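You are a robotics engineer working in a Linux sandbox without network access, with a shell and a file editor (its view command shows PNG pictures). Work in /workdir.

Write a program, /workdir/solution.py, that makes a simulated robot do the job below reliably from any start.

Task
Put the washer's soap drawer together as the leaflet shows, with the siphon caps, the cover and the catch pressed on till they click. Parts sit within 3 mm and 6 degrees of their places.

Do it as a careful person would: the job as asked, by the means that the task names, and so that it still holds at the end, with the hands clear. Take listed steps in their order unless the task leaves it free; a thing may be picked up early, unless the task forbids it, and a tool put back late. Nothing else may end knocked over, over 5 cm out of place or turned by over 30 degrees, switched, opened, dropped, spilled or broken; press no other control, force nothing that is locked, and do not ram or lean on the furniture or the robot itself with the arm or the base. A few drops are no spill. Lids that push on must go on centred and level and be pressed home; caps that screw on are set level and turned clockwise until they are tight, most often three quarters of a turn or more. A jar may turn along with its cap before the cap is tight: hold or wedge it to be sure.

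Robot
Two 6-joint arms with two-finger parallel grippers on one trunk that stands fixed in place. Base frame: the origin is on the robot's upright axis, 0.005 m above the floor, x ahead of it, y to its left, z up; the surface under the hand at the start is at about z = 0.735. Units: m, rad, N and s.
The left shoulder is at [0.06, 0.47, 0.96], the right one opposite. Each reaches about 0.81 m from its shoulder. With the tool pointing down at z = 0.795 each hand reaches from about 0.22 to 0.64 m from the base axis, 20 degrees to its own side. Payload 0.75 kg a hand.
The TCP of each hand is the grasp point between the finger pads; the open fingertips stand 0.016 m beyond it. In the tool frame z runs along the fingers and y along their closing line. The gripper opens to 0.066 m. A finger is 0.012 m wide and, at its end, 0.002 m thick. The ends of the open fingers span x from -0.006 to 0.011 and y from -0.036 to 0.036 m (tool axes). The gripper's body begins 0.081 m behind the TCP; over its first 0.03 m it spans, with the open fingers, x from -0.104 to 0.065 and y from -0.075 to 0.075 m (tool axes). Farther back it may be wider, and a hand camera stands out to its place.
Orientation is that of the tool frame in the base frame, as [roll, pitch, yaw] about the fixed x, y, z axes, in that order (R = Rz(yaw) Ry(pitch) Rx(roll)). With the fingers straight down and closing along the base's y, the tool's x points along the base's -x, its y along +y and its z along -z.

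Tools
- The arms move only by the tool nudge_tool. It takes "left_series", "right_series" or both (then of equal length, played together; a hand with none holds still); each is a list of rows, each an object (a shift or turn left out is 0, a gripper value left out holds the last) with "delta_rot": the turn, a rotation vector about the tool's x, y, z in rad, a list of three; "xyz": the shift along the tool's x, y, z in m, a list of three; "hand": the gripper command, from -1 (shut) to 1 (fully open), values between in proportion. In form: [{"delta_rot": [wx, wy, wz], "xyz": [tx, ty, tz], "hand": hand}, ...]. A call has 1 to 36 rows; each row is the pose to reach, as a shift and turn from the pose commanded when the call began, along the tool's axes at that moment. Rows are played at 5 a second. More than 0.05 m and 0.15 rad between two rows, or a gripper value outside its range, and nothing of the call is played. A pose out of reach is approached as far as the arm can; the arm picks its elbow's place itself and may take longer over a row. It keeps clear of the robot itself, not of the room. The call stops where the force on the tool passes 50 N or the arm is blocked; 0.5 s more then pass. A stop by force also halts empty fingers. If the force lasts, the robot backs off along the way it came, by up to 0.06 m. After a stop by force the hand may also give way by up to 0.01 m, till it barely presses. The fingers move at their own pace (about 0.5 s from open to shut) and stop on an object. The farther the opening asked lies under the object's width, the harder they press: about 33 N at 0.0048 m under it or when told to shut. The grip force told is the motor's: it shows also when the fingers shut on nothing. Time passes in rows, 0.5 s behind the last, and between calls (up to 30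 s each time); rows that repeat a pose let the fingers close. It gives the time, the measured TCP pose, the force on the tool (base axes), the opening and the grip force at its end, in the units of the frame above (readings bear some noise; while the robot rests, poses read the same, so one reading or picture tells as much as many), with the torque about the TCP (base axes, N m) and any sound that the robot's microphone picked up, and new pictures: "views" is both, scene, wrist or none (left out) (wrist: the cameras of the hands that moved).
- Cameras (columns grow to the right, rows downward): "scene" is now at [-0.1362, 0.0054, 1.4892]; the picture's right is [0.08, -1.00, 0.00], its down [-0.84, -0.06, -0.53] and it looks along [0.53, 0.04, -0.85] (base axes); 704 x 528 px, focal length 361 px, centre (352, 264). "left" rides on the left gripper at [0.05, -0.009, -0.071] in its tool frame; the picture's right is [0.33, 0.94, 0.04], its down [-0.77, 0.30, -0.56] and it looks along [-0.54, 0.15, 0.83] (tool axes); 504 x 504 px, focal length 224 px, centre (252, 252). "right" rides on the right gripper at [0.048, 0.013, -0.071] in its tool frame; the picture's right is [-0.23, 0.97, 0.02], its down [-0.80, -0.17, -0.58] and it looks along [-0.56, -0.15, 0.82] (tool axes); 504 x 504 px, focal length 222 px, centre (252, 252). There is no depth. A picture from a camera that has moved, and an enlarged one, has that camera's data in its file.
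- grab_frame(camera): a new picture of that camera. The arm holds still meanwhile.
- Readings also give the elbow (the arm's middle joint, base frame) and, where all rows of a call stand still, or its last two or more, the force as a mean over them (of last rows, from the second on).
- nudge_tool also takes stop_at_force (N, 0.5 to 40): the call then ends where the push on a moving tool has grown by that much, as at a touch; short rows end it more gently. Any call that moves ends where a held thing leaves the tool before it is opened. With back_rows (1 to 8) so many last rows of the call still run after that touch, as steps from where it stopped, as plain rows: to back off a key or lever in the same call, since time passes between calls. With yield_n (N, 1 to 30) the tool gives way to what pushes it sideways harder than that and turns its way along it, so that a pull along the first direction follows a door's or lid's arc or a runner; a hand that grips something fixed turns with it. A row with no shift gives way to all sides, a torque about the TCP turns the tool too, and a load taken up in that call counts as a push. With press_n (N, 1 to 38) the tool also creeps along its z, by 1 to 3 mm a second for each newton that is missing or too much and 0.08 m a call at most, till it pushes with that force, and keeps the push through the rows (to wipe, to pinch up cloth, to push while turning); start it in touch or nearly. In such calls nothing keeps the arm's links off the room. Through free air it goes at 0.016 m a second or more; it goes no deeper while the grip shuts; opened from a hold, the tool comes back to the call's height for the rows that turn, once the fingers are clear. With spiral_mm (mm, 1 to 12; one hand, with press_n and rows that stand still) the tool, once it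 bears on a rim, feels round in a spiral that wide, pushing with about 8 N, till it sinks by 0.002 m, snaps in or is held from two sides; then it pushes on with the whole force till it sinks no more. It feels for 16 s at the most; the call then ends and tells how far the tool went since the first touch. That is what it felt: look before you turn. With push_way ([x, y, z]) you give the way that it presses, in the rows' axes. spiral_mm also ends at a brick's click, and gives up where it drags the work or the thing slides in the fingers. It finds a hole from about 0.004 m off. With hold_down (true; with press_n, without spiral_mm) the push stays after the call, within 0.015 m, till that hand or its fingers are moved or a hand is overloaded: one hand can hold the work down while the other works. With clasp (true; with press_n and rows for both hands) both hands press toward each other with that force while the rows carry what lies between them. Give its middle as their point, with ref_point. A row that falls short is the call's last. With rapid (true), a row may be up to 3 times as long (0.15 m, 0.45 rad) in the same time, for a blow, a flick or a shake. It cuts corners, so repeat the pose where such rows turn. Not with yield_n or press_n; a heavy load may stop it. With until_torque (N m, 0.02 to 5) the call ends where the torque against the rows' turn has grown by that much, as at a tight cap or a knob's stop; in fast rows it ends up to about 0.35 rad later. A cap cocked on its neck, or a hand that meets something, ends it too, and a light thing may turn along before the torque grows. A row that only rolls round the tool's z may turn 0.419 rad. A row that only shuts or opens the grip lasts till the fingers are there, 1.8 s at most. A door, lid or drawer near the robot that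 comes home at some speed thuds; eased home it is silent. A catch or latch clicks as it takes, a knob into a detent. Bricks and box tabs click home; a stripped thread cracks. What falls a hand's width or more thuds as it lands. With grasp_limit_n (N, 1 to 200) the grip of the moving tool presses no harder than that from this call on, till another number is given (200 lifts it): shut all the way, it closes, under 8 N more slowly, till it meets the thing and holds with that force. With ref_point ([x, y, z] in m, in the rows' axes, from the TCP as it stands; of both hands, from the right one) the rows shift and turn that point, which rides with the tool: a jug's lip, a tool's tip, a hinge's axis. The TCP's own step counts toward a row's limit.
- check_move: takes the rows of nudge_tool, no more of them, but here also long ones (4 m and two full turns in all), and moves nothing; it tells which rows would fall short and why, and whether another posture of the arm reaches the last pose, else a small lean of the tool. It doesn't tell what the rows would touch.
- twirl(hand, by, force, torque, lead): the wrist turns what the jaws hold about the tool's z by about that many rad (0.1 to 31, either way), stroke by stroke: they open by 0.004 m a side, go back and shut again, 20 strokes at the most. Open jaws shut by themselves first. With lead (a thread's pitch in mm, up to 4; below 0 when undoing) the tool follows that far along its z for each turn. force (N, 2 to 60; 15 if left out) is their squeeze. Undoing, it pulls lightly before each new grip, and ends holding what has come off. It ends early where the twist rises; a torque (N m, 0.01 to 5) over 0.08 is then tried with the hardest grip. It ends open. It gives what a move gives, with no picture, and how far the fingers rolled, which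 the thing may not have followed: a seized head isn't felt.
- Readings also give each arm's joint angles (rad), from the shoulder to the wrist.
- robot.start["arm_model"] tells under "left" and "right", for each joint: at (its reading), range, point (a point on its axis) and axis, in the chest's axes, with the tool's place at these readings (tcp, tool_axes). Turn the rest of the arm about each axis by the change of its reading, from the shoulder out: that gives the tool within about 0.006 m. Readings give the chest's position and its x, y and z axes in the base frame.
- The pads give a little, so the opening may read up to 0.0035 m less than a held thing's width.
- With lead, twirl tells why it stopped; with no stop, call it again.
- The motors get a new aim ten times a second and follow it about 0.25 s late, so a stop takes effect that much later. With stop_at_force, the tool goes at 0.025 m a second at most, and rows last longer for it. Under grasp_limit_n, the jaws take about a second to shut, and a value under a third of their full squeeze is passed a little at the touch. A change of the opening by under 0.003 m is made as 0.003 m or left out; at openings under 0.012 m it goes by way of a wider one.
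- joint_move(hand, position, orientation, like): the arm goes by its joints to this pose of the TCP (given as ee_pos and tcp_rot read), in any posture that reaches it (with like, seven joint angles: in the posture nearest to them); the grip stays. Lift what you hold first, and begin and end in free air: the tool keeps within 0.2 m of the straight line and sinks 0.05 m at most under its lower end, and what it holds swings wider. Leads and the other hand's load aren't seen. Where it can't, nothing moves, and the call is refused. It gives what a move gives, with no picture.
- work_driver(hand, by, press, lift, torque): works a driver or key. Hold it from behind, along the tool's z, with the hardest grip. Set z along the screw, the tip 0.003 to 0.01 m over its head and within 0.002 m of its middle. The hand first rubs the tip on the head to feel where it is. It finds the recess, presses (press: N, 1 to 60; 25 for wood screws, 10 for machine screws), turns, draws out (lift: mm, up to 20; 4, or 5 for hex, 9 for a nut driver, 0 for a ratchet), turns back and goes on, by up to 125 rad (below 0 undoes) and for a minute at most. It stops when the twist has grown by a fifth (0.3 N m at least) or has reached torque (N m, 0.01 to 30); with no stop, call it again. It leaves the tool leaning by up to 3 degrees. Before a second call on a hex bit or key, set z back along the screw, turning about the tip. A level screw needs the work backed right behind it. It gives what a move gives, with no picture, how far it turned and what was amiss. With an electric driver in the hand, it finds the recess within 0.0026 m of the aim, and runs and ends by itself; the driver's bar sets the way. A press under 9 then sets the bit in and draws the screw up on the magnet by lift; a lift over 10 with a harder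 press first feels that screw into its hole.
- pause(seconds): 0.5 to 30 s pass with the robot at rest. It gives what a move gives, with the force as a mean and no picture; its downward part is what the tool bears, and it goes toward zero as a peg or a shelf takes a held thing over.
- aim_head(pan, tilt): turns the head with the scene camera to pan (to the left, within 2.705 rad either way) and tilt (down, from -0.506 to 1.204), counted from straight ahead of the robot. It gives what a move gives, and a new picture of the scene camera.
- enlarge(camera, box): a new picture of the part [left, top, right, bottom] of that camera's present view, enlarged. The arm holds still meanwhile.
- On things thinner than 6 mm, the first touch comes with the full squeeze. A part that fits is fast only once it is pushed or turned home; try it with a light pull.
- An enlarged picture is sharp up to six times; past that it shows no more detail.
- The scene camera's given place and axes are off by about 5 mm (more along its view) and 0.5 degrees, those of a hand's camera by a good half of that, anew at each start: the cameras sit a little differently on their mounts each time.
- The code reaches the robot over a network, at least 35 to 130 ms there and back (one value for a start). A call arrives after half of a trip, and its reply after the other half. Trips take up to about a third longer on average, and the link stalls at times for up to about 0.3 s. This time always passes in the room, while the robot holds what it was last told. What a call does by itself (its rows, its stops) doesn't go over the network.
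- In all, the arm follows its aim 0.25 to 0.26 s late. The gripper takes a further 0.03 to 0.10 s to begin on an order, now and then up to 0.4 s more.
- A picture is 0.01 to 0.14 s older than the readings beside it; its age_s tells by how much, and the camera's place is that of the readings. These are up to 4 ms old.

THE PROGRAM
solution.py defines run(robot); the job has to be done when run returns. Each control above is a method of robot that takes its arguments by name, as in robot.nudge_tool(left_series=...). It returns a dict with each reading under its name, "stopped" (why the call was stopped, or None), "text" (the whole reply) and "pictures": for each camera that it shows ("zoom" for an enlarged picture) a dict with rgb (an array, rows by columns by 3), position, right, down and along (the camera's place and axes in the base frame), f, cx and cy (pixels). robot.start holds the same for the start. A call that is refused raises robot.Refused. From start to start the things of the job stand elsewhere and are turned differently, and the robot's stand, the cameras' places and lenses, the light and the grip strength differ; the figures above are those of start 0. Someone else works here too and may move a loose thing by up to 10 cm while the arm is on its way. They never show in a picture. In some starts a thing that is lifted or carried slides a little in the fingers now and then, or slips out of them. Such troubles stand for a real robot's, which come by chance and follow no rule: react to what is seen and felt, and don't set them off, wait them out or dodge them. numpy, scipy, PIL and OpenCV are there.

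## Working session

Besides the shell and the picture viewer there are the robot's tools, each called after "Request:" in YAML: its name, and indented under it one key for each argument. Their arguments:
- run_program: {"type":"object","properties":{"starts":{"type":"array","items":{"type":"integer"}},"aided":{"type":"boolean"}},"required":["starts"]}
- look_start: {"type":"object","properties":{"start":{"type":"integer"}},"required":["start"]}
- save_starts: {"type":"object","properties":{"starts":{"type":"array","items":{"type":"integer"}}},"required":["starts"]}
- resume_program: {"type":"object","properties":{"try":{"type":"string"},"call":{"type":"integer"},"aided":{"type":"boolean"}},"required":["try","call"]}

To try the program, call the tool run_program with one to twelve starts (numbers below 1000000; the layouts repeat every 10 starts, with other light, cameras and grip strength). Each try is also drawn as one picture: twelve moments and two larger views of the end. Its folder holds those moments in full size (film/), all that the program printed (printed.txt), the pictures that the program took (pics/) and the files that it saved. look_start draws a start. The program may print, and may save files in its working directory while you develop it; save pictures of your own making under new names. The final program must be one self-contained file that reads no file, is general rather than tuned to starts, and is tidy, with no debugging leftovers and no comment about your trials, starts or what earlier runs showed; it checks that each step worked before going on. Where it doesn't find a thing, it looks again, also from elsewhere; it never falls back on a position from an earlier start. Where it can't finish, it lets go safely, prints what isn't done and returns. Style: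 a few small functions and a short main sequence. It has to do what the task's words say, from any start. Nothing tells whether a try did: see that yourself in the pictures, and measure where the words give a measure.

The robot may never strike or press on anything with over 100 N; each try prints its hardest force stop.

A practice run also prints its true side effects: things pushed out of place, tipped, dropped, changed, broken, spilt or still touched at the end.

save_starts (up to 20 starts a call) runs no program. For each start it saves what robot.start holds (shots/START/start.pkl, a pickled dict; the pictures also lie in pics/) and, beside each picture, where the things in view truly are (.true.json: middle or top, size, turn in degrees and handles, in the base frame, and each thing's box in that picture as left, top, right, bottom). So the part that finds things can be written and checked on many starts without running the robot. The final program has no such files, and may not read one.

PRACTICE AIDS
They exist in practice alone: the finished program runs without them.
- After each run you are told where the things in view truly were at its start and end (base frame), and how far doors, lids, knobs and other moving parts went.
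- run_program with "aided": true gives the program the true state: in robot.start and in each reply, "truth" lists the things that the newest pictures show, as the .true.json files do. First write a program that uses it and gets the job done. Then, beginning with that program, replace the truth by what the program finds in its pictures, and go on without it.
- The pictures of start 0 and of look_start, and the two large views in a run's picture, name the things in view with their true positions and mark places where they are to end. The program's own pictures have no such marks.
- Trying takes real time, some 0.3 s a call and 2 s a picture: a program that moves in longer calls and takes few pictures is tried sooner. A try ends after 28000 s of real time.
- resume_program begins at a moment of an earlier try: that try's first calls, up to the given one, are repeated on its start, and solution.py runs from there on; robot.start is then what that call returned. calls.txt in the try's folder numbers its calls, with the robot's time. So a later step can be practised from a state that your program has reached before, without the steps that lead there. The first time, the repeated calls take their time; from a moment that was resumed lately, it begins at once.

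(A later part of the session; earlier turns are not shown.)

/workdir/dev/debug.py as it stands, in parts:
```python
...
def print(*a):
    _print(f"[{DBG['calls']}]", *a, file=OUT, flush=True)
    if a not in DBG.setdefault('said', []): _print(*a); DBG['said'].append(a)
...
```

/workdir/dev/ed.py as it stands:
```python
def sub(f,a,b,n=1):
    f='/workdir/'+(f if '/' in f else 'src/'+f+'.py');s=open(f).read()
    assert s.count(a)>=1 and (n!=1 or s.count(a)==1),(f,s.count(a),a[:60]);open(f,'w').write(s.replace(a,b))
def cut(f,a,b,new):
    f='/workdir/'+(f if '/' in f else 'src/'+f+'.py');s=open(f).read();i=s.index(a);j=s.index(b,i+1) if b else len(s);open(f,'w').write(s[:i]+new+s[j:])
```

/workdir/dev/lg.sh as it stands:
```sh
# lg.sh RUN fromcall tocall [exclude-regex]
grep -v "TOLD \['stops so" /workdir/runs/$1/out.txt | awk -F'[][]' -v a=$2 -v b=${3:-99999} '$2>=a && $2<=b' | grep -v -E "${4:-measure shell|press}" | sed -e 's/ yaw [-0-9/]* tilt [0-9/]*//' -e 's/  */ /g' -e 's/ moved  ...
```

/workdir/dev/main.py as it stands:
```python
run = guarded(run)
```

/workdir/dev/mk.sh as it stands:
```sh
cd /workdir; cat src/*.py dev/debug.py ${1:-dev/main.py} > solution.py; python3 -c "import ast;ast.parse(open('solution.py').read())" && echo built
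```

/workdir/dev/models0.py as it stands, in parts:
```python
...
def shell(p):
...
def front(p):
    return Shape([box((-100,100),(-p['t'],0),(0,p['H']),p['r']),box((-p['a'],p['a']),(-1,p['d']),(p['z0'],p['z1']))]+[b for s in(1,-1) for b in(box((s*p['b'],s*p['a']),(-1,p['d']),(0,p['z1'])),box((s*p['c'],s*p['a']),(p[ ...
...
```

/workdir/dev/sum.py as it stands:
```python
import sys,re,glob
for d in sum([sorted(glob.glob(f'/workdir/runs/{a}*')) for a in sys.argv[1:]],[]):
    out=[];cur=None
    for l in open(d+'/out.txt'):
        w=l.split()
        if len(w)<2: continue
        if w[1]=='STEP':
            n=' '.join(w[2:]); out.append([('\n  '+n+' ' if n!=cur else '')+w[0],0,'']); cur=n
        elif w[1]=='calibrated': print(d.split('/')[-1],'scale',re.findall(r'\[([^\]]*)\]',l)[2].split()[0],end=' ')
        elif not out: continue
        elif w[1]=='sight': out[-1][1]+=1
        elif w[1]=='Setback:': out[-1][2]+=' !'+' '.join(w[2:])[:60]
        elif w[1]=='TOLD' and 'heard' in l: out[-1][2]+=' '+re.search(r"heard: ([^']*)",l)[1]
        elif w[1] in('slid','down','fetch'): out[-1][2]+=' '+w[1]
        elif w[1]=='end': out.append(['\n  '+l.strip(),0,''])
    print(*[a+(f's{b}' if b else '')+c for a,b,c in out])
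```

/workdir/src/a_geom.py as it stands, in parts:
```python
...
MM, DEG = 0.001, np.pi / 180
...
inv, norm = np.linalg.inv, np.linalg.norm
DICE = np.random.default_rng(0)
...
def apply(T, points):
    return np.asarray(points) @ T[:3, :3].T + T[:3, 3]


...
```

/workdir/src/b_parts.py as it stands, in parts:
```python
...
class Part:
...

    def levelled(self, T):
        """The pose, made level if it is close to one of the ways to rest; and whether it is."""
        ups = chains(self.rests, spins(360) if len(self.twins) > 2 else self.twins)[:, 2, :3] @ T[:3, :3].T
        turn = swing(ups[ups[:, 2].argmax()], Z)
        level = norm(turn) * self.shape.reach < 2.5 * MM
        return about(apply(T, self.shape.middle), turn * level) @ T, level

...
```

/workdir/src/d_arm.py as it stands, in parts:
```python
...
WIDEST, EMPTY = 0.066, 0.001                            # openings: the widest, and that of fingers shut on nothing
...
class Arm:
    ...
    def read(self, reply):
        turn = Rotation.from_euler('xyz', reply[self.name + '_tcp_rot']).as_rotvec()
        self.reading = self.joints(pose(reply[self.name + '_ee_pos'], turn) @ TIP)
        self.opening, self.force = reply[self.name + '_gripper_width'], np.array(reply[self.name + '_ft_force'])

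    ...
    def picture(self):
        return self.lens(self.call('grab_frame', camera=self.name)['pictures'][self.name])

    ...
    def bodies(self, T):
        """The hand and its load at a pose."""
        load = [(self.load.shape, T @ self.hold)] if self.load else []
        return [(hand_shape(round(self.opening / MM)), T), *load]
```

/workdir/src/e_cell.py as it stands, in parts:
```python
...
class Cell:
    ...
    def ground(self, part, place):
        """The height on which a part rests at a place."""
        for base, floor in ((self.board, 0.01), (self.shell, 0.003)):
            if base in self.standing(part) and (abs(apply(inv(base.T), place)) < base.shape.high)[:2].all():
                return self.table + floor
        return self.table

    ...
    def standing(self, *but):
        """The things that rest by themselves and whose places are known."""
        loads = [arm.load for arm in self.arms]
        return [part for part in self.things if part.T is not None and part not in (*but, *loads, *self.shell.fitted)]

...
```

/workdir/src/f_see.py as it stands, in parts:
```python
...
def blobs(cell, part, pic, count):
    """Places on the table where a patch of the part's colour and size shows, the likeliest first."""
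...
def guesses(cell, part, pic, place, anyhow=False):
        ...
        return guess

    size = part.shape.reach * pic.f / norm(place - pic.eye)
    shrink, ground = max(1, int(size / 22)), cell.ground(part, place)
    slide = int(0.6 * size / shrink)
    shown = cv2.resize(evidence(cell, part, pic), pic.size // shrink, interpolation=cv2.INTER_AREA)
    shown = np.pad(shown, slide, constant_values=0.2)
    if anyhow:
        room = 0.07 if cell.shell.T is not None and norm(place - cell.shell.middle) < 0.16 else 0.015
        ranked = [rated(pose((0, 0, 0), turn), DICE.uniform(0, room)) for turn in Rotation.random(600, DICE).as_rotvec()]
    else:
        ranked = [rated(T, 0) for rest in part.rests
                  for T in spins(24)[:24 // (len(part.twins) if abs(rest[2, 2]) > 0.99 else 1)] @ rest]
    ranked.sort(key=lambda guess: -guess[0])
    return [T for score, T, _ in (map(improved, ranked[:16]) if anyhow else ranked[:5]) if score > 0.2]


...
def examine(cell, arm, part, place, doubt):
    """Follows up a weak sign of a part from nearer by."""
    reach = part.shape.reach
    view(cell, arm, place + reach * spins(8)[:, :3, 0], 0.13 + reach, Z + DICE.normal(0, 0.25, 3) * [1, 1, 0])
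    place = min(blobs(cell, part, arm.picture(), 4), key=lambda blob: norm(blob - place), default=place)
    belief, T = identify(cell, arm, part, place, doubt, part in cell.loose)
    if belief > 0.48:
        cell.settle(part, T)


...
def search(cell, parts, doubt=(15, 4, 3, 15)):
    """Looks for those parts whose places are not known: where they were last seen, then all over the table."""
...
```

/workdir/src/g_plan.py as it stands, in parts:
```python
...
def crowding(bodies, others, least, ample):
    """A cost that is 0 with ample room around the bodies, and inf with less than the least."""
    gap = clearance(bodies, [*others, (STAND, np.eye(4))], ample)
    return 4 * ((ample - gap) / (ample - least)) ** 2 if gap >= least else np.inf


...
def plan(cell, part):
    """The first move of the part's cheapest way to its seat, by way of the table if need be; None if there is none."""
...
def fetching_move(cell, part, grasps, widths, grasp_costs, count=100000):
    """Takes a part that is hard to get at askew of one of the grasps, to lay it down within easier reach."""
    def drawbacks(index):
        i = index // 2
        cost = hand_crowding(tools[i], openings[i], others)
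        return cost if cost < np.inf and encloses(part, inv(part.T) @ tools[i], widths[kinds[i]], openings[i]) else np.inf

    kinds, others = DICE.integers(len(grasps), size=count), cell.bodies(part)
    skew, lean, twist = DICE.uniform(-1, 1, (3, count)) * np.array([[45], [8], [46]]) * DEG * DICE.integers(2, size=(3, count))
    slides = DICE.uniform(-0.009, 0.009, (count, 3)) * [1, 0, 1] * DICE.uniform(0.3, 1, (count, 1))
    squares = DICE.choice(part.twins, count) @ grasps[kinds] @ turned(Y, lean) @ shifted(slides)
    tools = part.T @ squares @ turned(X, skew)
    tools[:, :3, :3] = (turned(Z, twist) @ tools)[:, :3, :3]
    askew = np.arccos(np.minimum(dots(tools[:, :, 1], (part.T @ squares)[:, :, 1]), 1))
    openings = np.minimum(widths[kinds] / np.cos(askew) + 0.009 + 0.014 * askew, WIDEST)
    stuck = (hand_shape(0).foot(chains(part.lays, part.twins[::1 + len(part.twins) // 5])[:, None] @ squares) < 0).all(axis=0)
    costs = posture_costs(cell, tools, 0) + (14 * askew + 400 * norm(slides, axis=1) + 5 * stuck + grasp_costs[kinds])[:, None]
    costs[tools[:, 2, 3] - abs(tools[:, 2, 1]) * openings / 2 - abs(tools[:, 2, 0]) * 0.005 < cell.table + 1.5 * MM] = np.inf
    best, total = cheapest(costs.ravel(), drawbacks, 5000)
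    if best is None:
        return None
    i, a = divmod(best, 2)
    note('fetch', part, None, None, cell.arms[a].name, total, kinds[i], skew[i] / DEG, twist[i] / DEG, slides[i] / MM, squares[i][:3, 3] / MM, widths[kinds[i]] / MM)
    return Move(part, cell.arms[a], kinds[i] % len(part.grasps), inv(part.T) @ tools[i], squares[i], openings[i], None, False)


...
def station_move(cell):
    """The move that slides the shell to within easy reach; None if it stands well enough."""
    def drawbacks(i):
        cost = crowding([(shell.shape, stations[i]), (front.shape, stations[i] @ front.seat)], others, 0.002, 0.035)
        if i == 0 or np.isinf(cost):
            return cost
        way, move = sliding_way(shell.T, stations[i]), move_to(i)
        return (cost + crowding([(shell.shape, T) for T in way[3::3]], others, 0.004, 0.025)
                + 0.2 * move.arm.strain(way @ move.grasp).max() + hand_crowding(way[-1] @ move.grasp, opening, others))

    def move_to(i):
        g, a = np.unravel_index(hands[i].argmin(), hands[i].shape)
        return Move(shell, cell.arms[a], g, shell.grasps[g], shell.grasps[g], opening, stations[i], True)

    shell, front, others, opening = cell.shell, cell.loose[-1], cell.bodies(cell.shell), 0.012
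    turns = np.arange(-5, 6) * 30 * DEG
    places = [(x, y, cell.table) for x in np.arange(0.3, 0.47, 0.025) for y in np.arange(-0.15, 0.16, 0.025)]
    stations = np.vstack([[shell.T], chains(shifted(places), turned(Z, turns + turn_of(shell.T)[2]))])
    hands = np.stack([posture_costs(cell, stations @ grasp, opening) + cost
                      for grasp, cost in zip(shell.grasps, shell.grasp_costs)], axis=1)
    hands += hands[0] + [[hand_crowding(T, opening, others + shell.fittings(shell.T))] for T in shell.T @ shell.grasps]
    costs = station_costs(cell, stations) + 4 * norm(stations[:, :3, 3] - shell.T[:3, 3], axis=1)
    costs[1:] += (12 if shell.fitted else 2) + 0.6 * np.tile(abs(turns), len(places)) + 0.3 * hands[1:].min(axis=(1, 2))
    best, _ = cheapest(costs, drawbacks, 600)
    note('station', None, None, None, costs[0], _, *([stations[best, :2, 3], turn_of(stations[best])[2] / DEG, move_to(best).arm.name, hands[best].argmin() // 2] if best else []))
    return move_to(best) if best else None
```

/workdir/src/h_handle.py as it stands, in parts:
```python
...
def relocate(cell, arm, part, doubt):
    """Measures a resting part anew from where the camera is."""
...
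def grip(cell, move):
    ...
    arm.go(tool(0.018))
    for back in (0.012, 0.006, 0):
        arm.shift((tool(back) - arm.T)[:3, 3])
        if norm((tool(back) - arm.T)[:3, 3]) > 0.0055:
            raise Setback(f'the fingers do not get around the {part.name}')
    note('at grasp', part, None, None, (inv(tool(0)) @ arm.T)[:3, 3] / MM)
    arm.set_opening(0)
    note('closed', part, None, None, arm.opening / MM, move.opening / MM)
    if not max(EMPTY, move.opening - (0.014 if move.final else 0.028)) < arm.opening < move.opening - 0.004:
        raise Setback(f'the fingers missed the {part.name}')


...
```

```bash
cd /workdir; python3 dev/sum.py 030 | cut -c1-300;  W=150 sh dev/lg.sh 030_start26 360 440 "station" | head -40
```

```text
  gate [362] !no hand gets at the gate. [371] fetch !the right arm stopped: stopped in row 7 (right hand): the he [394] slid [416] !the gate is not where it was. [420] slid [447] !the gate is not where it was. [450]s4 [497]s1 
  catch [501] down [526] down [548]s5 [582]s2 snap 
  front [598] fetch down [619]s4 [659]s1 
  [665] end real 781 cpu 67 clock 1239.2
[362] STEP gate
[366] #1 identify gate 0.31/83 err[11 11 -25] 0.261 
[371] #2 identify gate 0.24/132 err[-6 -6 -21] 0.224 
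[371] #3 identify gate 0.76/252 err[2 0 -2] 0.71 anyhow
[371] Setback: no hand gets at the gate.
[371] STEP gate
[374] #4 identify gate 0.31/189 err[3 -10 -14] 0.29 
[379] #5 identify gate 0.33/193 err[4 -8 -20] 0.323 
[379] #6 identify gate 0.76/252 err[4 0 -3] 0.71 anyhow
[379] fetch gate right 17.7 6254 0 23.9 [-2.41 -0. -1.44] [-0. -2.76 58.79] 27.2
[382] #7 measure gate 0.80/131 err[3 -1 -1]
[384] #8 measure gate 0.79/130 err[3 0 0]
[389] at grasp gate [0.68 -0.99 0.01]
[390] closed gate 30.4 44.5
[392] #9 measure gate 0.70/149 err[3 -1 0]
[393] TOLD [] stopped in row 7 (right hand): the held thing left the tool; the commanded pose is now the measured one
[393] Setback: the right arm stopped: stopped in row 7 (right hand): the held thing left the tool; the commanded pose is now the measured one.
[394] STEP gate
[399] #10 identify gate 0.77/228 err[5 0 -2] 0.773 
[403] #11 measure shell 0.87/188 err[3 -1 0]
[405] #12 measure shell 0.83/173 err[3 -1 0]
[410] at grasp shell [-0.08 0.29 0.41]
[411] closed shell 2.6 12
[412] slid [0.84 -0.87 1.38] [0.9 -0.3 5.5]
[416] #13 measure shell 0.80/192 err[2 0 0]
[416] STEP gate
[416] plan gate right 0.94 4 [(8, 0, 0.3, 18, [0.37, -0.08]), (8, 0, 0.6, 15, [0.32, 0.04])]
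[420] #14 measure gate 0.00/145 err[1 -119 -5]
[420] Setback: the gate is not where it was.
[420] STEP gate
[431] #15 identify gate 0.82/125 err[5 2 -5] 0.672 
[434] #16 measure shell 0.86/195 err[2 0 0]
[436] #17 measure shell 0.81/182 err[2 0 0]
```

```bash
cd /workdir && python3 - <<'E'
exec(open('dev/ed.py').read())
sub('g_plan',"""        cost = crowding([(shell.shape, stations[i]), (front.shape, stations[i] @ front.seat)], others, 0.002, 0.035)
""","""        drawer = [(shell.shape, stations[i]), (front.shape, stations[i] @ front.seat)]
        cost = crowding(drawer, others if i or not shell.fitted else cell.bodies(shell, *cell.loose), 0.002, 0.035)
""")
sub('g_plan',"    turns = np.arange(-5, 6) * 30 * DEG\n","    if any(part in cell.loose and shell.covers(part.middle) for part in cell.standing()):\n        return None\n    turns = np.arange(-5, 6) * 30 * DEG\n")
sub('e_cell',"if base in self.standing(part) and (abs(apply(inv(base.T), place)) < base.shape.high)[:2].all():","if base in self.standing(part) and base.covers(place):")
sub('b_parts',"    def levelled(",'''    def covers(self, place, margin=0.0):
        """Whether a place lies over the part's ground plan."""
        return self.T is not None and (abs(apply(inv(self.T), place)) < self.shape.high + margin)[:2].all()

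    def levelled(''')
sub('f_see',"0.07 if cell.shell.T is not None and norm(place - cell.shell.middle) < 0.16 else 0.015","0.07 if cell.shell.covers(place, 0.04) else 0.015")
sub('f_see',"    place = min(blobs(cell, part, arm.picture(), 4)","    if cell.shell.covers(place, 0.04):\n        relocate(cell, arm, cell.shell, (5, 4, 1.5, 3))\n    place = min(blobs(cell, part, arm.picture(), 4)")
sub('g_plan',"    openings = np.minimum(widths[kinds] / np.cos(askew) + 0.009 + 0.014 * askew, WIDEST)\n","    tight = DICE.integers(2, size=count)\n    openings = np.minimum(widths[kinds] / np.cos(askew) + (0.009 + 0.014 * askew) * (1 - 0.35 * tight), WIDEST)\n")
sub('g_plan',"+ 5 * stuck + grasp_costs","+ 5 * stuck + 3 * tight + grasp_costs")
sub('h_handle',"< arm.opening < move.opening - 0.004:","< arm.opening < move.opening - 0.003:")
E
sh dev/mk.sh
```

```text
built
```

Request:
run_program:
  starts: [40,41,42,43,44,45,46,47,48,49]
  aided: true

```text
start 40: the program ran to its end; ended at 949 s after 567 calls; force stops 0; side effects: none; picture: runs/031_start40/film.png
truly, at the start (base frame, m): soap drawer shell middle [0.507, 0.119, 0.765], turned 96.0 degrees; liquid gate middle [0.471, -0.077, 0.779], turned 112.0 degrees; powder comb middle [0.505, -0.063, 0.779], turned 121.0 degrees; drawer front middle [0.575, 0.392, 0.774], turned -178.0 degrees; siphon cap middle [0.616, -0.296, 0.746], turned -67.0 degrees; siphon cap middle [0.704, -0.253, 0.746], turned -24.0 degrees; softener cover middle [0.507, 0.27, 0.748], turned -92.0 degrees; drawer catch middle [0.611, -0.035, 0.741], turned 48.0 degrees; slotted board middle [0.511, -0.102, 0.748], turned -68.0 degrees
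truly, at the end (base frame, m): soap drawer shell middle [0.326, 0.046, 0.765], turned 156.0 degrees; liquid gate middle [0.336, -0.011, 0.773], turned 156.0 degrees; powder comb middle [0.368, 0.06, 0.773], turned 156.0 degrees; drawer front middle [0.372, 0.147, 0.774], turned 156.0 degrees; siphon cap middle [0.313, 0.108, 0.763], turned -151.0 degrees; softener cover middle [0.292, 0.062, 0.798], turned 156.0 degrees; drawer catch middle [0.314, -0.061, 0.793], turned 156.0 degrees
Setback: the front does not lie as planned.
Setback: the front is not where it was.
The soap drawer is assembled.

start 41: the program ran to its end; ended at 909 s after 526 calls; force stops 0; side effects: none; picture: runs/031_start41/film.png
truly, at the start (base frame, m): soap drawer shell middle [0.475, -0.082, 0.766], turned 92.0 degrees; liquid gate middle [0.443, -0.232, 0.782], turned 91.0 degrees; powder comb middle [0.47, -0.258, 0.782], turned 85.0 degrees; drawer front middle [0.577, 0.315, 0.777], turned 89.0 degrees; siphon cap middle [0.488, -0.431, 0.745], turned -123.0 degrees; siphon cap middle [0.664, -0.328, 0.745], turned 46.0 degrees; softener cover middle [0.474, 0.117, 0.747], turned -111.0 degrees; drawer catch middle [0.578, -0.259, 0.741], turned -49.0 degrees; slotted board middle [0.46, -0.296, 0.747], turned -90.0 degrees
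truly, at the end (base frame, m): soap drawer shell middle [0.323, -0.054, 0.766], turned 93.0 degrees; liquid gate middle [0.272, -0.093, 0.776], turned 93.0 degrees; powder comb middle [0.359, -0.088, 0.776], turned 93.0 degrees; drawer front middle [0.446, -0.048, 0.777], turned 93.0 degrees; siphon cap middle [0.268, -0.016, 0.764], turned 148.0 degrees; softener cover middle [0.323, -0.013, 0.803], turned -87.0 degrees; drawer catch middle [0.213, -0.096, 0.797], turned -89.0 degrees; slotted board middle [0.46, -0.296, 0.747], turned -90.0 degrees
The soap drawer is assembled.

start 42: the program ran to its end; ended at 1162 s after 652 calls; force stops 0; side effects: none; picture: runs/031_start42/film.png
truly, at the start (base frame, m): soap drawer shell middle [0.482, -0.026, 0.774], turned 94.0 degrees; liquid gate middle [0.409, -0.236, 0.79], turned 85.0 degrees; powder comb middle [0.469, -0.249, 0.79], turned 89.0 degrees; drawer front middle [0.669, 0.178, 0.785], turned -97.0 degrees; siphon cap middle [0.619, -0.358, 0.752], turned -98.0 degrees; siphon cap middle [0.511, -0.321, 0.761], turned 88.0 degrees; softener cover middle [0.406, 0.126, 0.755], turned 95.0 degrees; drawer catch middle [0.644, -0.123, 0.748], turned -175.0 degrees; slotted board middle [0.455, -0.291, 0.755], turned -93.0 degrees
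truly, at the end (base frame, m): soap drawer shell middle [0.345, -0.054, 0.774], turned 88.0 degrees; liquid gate middle [0.29, -0.09, 0.784], turned 88.0 degrees; powder comb middle [0.379, -0.092, 0.784], turned -92.0 degrees; drawer front middle [0.471, -0.059, 0.785], turned 89.0 degrees; siphon cap middle [0.404, -0.014, 0.772], turned -110.0 degrees; siphon cap middle [0.292, -0.011, 0.772], turned -84.0 degrees; softener cover middle [0.348, -0.012, 0.812], turned 88.0 degrees; drawer catch middle [0.229, -0.088, 0.805], turned -93.0 degrees; slotted board middle [0.455, -0.291, 0.755], turned -93.0 degrees
Setback: the fingers do not get around the shell.
Setback: the shell is not where it was.
The soap drawer is assembled.

start 43: the program ran to its end; ended at 3041 s after 1780 calls; force stops 0; side effects: none; picture: runs/031_start43/film.png
truly, at the start (base frame, m): soap drawer shell middle [0.419, 0.102, 0.766], turned -81.0 degrees; liquid gate middle [0.459, -0.048, 0.782], turned 109.0 degrees; powder comb middle [0.418, -0.072, 0.782], turned 96.0 degrees; drawer front middle [0.597, 0.518, 0.776], turned 18.0 degrees; siphon cap middle [0.716, -0.207, 0.744], turned -46.0 degrees; siphon cap middle [0.42, -0.274, 0.744], turned -139.0 degrees; softener cover middle [0.661, 0.262, 0.747], turned 73.0 degrees; drawer catch middle [0.533, -0.277, 0.74], turned 113.0 degrees; slotted board middle [0.454, -0.111, 0.747], turned -84.0 degrees
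truly, at the end (base frame, m): soap drawer shell middle [0.42, 0.097, 0.766], turned -81.0 degrees; liquid gate middle [0.468, 0.141, 0.775], turned 99.0 degrees; powder comb middle [0.382, 0.128, 0.775], turned 99.0 degrees; drawer front middle [0.597, 0.518, 0.776], turned 18.0 degrees; siphon cap middle [0.371, 0.046, 0.764], turned -153.0 degrees; softener cover middle [0.426, 0.055, 0.803], turned 99.0 degrees; drawer catch middle [0.533, -0.277, 0.74], turned 113.0 degrees
Setback: the catch is not to be seen.
Not done: catch, front.

start 44: the program ran to its end; ended at 900 s after 535 calls; force stops 0; side effects: none; picture: runs/031_start44/film.png
truly, at the start (base frame, m): soap drawer shell middle [0.421, 0.024, 0.778], turned 88.0 degrees; liquid gate middle [0.431, -0.17, 0.793], turned 108.0 degrees; powder comb middle [0.471, -0.147, 0.793], turned 115.0 degrees; drawer front middle [0.602, 0.304, 0.788], turned 108.0 degrees; siphon cap middle [0.406, -0.263, 0.762], turned -102.0 degrees; siphon cap middle [0.427, -0.066, 0.757], turned -111.0 degrees; softener cover middle [0.457, 0.322, 0.76], turned -30.0 degrees; drawer catch middle [0.607, -0.111, 0.753], turned 102.0 degrees; slotted board middle [0.46, -0.197, 0.76], turned -65.0 degrees
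truly, at the end (base frame, m): soap drawer shell middle [0.332, 0.074, 0.778], turned 87.0 degrees; liquid gate middle [0.279, 0.042, 0.787], turned 88.0 degrees; powder comb middle [0.362, 0.038, 0.787], turned 87.0 degrees; drawer front middle [0.451, 0.068, 0.788], turned 87.0 degrees; siphon cap middle [0.282, 0.117, 0.776], turned -62.0 degrees; siphon cap middle [0.388, 0.111, 0.776], turned 108.0 degrees; softener cover middle [0.335, 0.114, 0.814], turned -93.0 degrees; drawer catch middle [0.221, 0.045, 0.808], turned 86.0 degrees; slotted board middle [0.456, -0.199, 0.76], turned -65.0 degrees
The soap drawer is assembled.

start 45: the program ran to its end; ended at 1191 s after 965 calls; force stops 0; side effects: none; picture: runs/031_start45/film.png
truly, at the start (base frame, m): soap drawer shell middle [0.5, -0.073, 0.772], turned 68.0 degrees; liquid gate middle [0.338, -0.315, 0.786], turned -85.0 degrees; powder comb middle [0.413, -0.303, 0.786], turned 96.0 degrees; drawer front middle [0.528, 0.296, 0.782], turned 83.0 degrees; siphon cap middle [0.595, -0.258, 0.754], turned 12.0 degrees; siphon cap middle [0.592, -0.414, 0.754], turned -38.0 degrees; softener cover middle [0.565, 0.095, 0.756], turned -108.0 degrees; drawer catch middle [0.633, -0.168, 0.75], turned 170.0 degrees; slotted board middle [0.389, -0.343, 0.756], turned -84.0 degrees
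truly, at the end (base frame, m): soap drawer shell middle [0.365, -0.025, 0.772], turned 150.0 degrees; liquid gate middle [0.369, -0.082, 0.781], turned -30.0 degrees; powder comb middle [0.408, -0.015, 0.781], turned 150.0 degrees; drawer front middle [0.421, 0.069, 0.782], turned 150.0 degrees; siphon cap middle [0.359, 0.037, 0.771], turned -87.0 degrees; softener cover middle [0.334, -0.005, 0.805], turned 150.0 degrees; drawer catch middle [0.342, -0.127, 0.8], turned 150.0 degrees; slotted board middle [0.39, -0.343, 0.756], turned -84.0 degrees
Setback: the catch is not where it was.
Setback: the front does not go in.
The soap drawer is assembled.

start 46: the program ran to its end; ended at 843 s after 549 calls; force stops 0; side effects: none; picture: runs/031_start46/film.png
truly, at the start (base frame, m): soap drawer shell middle [0.486, -0.012, 0.762], turned -1.0 degrees; liquid gate middle [0.456, -0.308, 0.777], turned 98.0 degrees; powder comb middle [0.494, -0.285, 0.777], turned 87.0 degrees; drawer front middle [0.665, 0.259, 0.772], turned 77.0 degrees; siphon cap middle [0.382, -0.333, 0.743], turned -130.0 degrees; siphon cap middle [0.594, -0.286, 0.743], turned -153.0 degrees; softener cover middle [0.49, 0.295, 0.745], turned 138.0 degrees; drawer catch middle [0.502, -0.447, 0.738], turned -171.0 degrees; slotted board middle [0.5, -0.325, 0.745], turned -83.0 degrees
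truly, at the end (base frame, m): soap drawer shell middle [0.371, -0.08, 0.762], turned -152.0 degrees; liquid gate middle [0.422, -0.108, 0.771], turned -152.0 degrees; powder comb middle [0.386, -0.038, 0.771], turned 28.0 degrees; drawer front middle [0.318, 0.019, 0.772], turned -152.0 degrees; siphon cap middle [0.36, -0.141, 0.76], turned -51.0 degrees; siphon cap middle [0.313, -0.052, 0.76], turned -34.0 degrees; softener cover middle [0.336, -0.097, 0.796], turned 28.0 degrees; drawer catch middle [0.448, -0.156, 0.79], turned -152.0 degrees; slotted board middle [0.5, -0.325, 0.745], turned -83.0 degrees
Setback: the front does not lie as planned.
The soap drawer is assembled.

start 47: the program ran to its end; ended at 2705 s after 1585 calls; force stops 0; side effects: none; picture: runs/031_start47/film.png
truly, at the start (base frame, m): soap drawer shell middle [0.549, -0.011, 0.781], turned 69.0 degrees; liquid gate middle [0.544, -0.208, 0.796], turned 44.0 degrees; powder comb middle [0.58, -0.234, 0.796], turned 33.0 degrees; drawer front middle [0.464, 0.357, 0.791], turned 150.0 degrees; siphon cap middle [0.574, -0.371, 0.76], turned 83.0 degrees; siphon cap middle [0.653, -0.181, 0.76], turned 49.0 degrees; softener cover middle [0.401, 0.153, 0.762], turned 93.0 degrees; drawer catch middle [0.599, 0.19, 0.755], turned 114.0 degrees; slotted board middle [0.536, -0.259, 0.762], turned -136.0 degrees
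truly, at the end (base frame, m): soap drawer shell middle [0.324, -0.029, 0.781], turned 98.0 degrees; liquid gate middle [0.277, -0.072, 0.79], turned -82.0 degrees; powder comb middle [0.362, -0.06, 0.79], turned 98.0 degrees; drawer front middle [0.445, -0.013, 0.791], turned 98.0 degrees; siphon cap middle [0.266, 0.004, 0.779], turned -101.0 degrees; softener cover middle [0.32, 0.011, 0.817], turned -82.0 degrees; drawer catch middle [0.218, -0.081, 0.811], turned 98.0 degrees; slotted board middle [0.536, -0.259, 0.762], turned -136.0 degrees
Setback: the catch is not to be seen.
Setback: the left arm stopped: stopped in row 7 (left hand): the held thing left the tool; the commanded pose is now the measured one.
The soap drawer is assembled.

start 48: the program ran to its end; ended at 839 s after 381 calls; force stops 11, the hardest at 64 N; side effects: sd tray is still touched; picture: runs/031_start48/film.png
truly, at the start (base frame, m): soap drawer shell middle [0.548, 0.033, 0.771], turned 95.0 degrees; liquid gate middle [0.484, -0.208, 0.786], turned 101.0 degrees; powder comb middle [0.523, -0.202, 0.786], turned 99.0 degrees; drawer front middle [0.432, 0.297, 0.781], turned 15.0 degrees; siphon cap middle [0.581, -0.094, 0.749], turned 51.0 degrees; siphon cap middle [0.418, -0.272, 0.749], turned 167.0 degrees; softener cover middle [0.522, 0.171, 0.751], turned -84.0 degrees; drawer catch middle [0.398, -0.222, 0.745], turned 129.0 degrees; slotted board middle [0.524, -0.244, 0.751], turned -79.0 degrees
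truly, at the end (base frame, m): soap drawer shell middle [0.415, 0.375, 0.79], turned -161.0 degrees; liquid gate middle [0.484, -0.208, 0.786], turned 101.0 degrees; powder comb middle [0.523, -0.202, 0.786], turned 99.0 degrees; drawer front middle [0.45, 0.276, 0.752], turned 4.0 degrees; siphon cap middle [0.36, 0.445, 0.763], turned 178.0 degrees; siphon cap middle [0.37, 0.397, 0.769], turned -29.0 degrees; softener cover middle [0.522, 0.171, 0.751], turned -84.0 degrees; drawer catch middle [0.398, -0.222, 0.745], turned 129.0 degrees; slotted board middle [0.524, -0.244, 0.751], turned -79.0 degrees
Setback: the rear cap has not clicked.
Setback: the shell is not where it was.
Setback: the front cap is not where it was.
Setback: no hand gets at the front cap.
Setback: the left arm stopped: stopped in row 3 (left hand): the force on the tool passed its limit at 64 N (the readings are from after the stop); the commanded pose is now the measured one.
Setback: the left arm stopped: stopped in row 2 (left hand): the force on the tool passed its limit at 58 N (the readings are from after the stop); the commanded pose is now the measured one.
Setback: the left arm stopped: stopped in row 4 (left hand): the force on the tool passed its limit at 52 N (the readings are from after the stop); the commanded pose is now the measured one.
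Setback: the left arm stopped: stopped in row 2 (left hand): the force on the tool passed its limit at 55 N (the readings are from after the stop); the commanded pose is now the measured one.
Setback: the left arm stopped: stopped in row 2 (left hand): the force on the tool passed its limit at 57 N (the readings are from after the stop); the commanded pose is now the measured one.
Setback: the left arm stopped: stopped in row 3 (left hand): the force on the tool passed its limit at 57 N (the readings are from after the stop); the commanded pose is now the measured one.
Setback: the left arm stopped: stopped in row 3 (left hand): the force on the tool passed its limit at 58 N (the readings are from after the stop); the commanded pose is now the measured one.
Setback: the left arm stopped: stopped in row 4 (left hand): the force on the tool passed its limit at 58 N (the readings are from after the stop); the commanded pose is now the measured one.
Setback: the left arm stopped: stopped in row 5 (left hand): the force on the tool passed its limit at 58 N (the readings are from after the stop); the commanded pose is now the measured one.
Setback: the left arm stopped: stopped in row 5 (left hand): the force on the tool passed its limit at 57 N (the readings are from after the stop); the commanded pose is now the measured one.
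Not done: front cap, cover, comb, gate, catch, front.

start 49: the program ran to its end; ended at 1102 s after 680 calls; force stops 0; side effects: none; picture: runs/031_start49/film.png
truly, at the start (base frame, m): soap drawer shell middle [0.438, -0.07, 0.774], turned 91.0 degrees; liquid gate middle [0.544, -0.312, 0.789], turned 80.0 degrees; powder comb middle [0.605, -0.323, 0.789], turned 80.0 degrees; drawer front middle [0.624, 0.291, 0.784], turned 7.0 degrees; siphon cap middle [0.636, -0.159, 0.753], turned 23.0 degrees; siphon cap middle [0.421, -0.463, 0.753], turned -55.0 degrees; softener cover middle [0.444, 0.092, 0.755], turned -92.0 degrees; slotted board middle [0.567, -0.358, 0.755], turned -100.0 degrees
truly, at the end (base frame, m): soap drawer shell middle [0.309, -0.086, 0.774], turned 92.0 degrees; liquid gate middle [0.258, -0.124, 0.783], turned -88.0 degrees; powder comb middle [0.344, -0.12, 0.783], turned 92.0 degrees; drawer front middle [0.431, -0.08, 0.784], turned 92.0 degrees; siphon cap middle [0.255, -0.047, 0.772], turned 158.0 degrees; softener cover middle [0.309, -0.045, 0.81], turned -87.0 degrees; drawer catch middle [0.199, -0.126, 0.804], turned -88.0 degrees; slotted board middle [0.567, -0.358, 0.755], turned -100.0 degrees
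Setback: the front cap is not where it was.
Setback: the catch is not where it was.
Setback: the catch has not gone home.
The soap drawer is assembled.
```

```bash
cd /workdir; cat > dev/odd.py <<'E'
# odd.py RUN : only the steps with setbacks or many sights, and the last true offsets
import sys,re,glob
for d in sum([sorted(glob.glob(f'/workdir/runs/{a}*')) for a in sys.argv[1:]],[]):
    steps=[['prep','[0]',0,'']];last={}
    for l in open(d+'/out.txt'):
        w=l.split()
        if len(w)<2: continue
        if w[1]=='STEP': steps.append([' '.join(w[2:]),w[0],0,''])
        elif w[1]=='sight': steps[-1][2]+=1
        elif w[1]=='Setback:': steps[-1][3]+=' !'+re.sub(r'the (left|right) arm stopped: stopped in|\(\w+ hand\):| the','',' '+' '.join(w[2:]))[:44].strip()
        elif w[1]=='TOLD' and 'heard' in l and 'snap' not in l: steps[-1][3]+=' '+re.search(r"heard: ([^']*)",l)[1]
    print(d.split('/')[-1],steps[1][1] if len(steps)>1 else '',' | '.join(f'{n}{c}s{s}{t}' for n,c,s,t in steps if t or s>9)[:420])
E
python3 dev/odd.py 031
```

```text
031_start40 [85] catch[415]s10 | front[479]s0 !front does not lie as planned. | front[483]s0 !front is not where it was.
031_start41 [83] catch[408]s10
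031_start42 [68] rear cap[168]s0 !fingers do not get around shell. | rear cap[178]s0 !shell is not where it was.
031_start43 [167] catch[437]s0 !catch is not to be seen. | catch[533]s0 !catch is not to be seen. | catch[627]s0 !catch is not to be seen. | catch[725]s0 !catch is not to be seen. | catch[822]s0 !catch is not to be seen. | catch[917]s0 !catch is not to be seen. | catch[1017]s0 !catch is not to be seen. | catch[1115]s0 !catch is not to be seen. | catch[1210]s0 !catch is not to be seen. | catch[1302]s0 !catch is not to be seen. | catch[
031_start44 [76] cover[224]s14
031_start45 [107] catch[404]s0 !catch is not where it was. | catch[458]s17 | front[543]s68 !front does not go in. | front[779]s45
031_start46 [86] rear cap[126]s10 | front[477]s0 !front does not lie as planned.
031_start47 [176] catch[476]s0 !catch is not to be seen. | catch[562]s0 !catch is not to be seen. | catch[652]s0 !catch is not to be seen. | catch[740]s0 !catch is not to be seen. | catch[827]s0 !catch is not to be seen. | catch[916]s0 !catch is not to be seen. | catch[1005]s0 !catch is not to be seen. | catch[1092]s0 !catch is not to be seen. | catch[1181]s0 !catch is not to be seen. | catch[1270]s0 !catch is not to be seen. | front[
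031_start48 [85] rear cap[140]s2 !rear cap has not clicked. | rear cap[163]s2 !rear cap has not clicked. | front cap[225]s0 !shell is not where it was. | front cap[253]s0 !front cap is not where it was. | front cap[262]s0 !front cap is not where it was. | front cap[278]s0 !no hand gets at front cap. | front cap[284]s0 !no hand gets at front cap. | front cap[294]s0 !left arm stopped: stopped in row 3  force o !left arm stopped: stoppe
031_start49 [87] front cap[178]s0 !front cap is not where it was. | catch[428]s0 !catch is not where it was. | catch[479]s17 | catch[549]s3 !catch has not gone home. | catch[568]s3 !catch has not gone home.
```

```bash
cd /workdir && ls && ls dev && wc -l src/*.py && cat dev/mk.sh && cat dev/lg.sh && ls -d */ | head -50
```

```text
dev
mont.py
pics
runs
shots
solution.py
src
start0
a_geom_old.py
ba.py
base0.py
c_fit_old.py
colstat.py
debug.py
droptest.py
ed.py
exp1.py
exp2.py
exp3.py
exp4.py
fitfinger.py
fitparts.py
fittest.py
kin.pkl
lg.sh
main.py
mk.sh
models0.py
odd.py
off.py
pecks.py
plantest.py
refit.py
res.py
show.py
sum.py
  213 src/a_geom.py
  152 src/b_parts.py
  160 src/c_fit.py
  179 src/d_arm.py
  113 src/e_cell.py
  222 src/f_see.py
  224 src/g_plan.py
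  130 src/h_handle.py
  170 src/i_seat.py
   61 src/j_main.py
 1624 total
cd /workdir; cat src/*.py dev/debug.py ${1:-dev/main.py} > solution.py; python3 -c "import ast;ast.parse(open('solution.py').read())" && echo built
# lg.sh RUN fromcall tocall [exclude-regex]
grep -v "TOLD \['stops so" /workdir/runs/$1/out.txt | awk -F'[][]' -v a=$2 -v b=${3:-99999} '$2>=a && $2<=b' | grep -v -E "${4:-measure shell|press}" | sed -e 's/ yaw [-0-9/]* tilt [0-9/]*//' -e 's/  */ /g' -e 's/ moved .*//' -e 's/\[ /[/g' -e 's/ \]/]/g' | cut -c1-${W:-130}
dev/
pics/
runs/
shots/
src/
start0/
```

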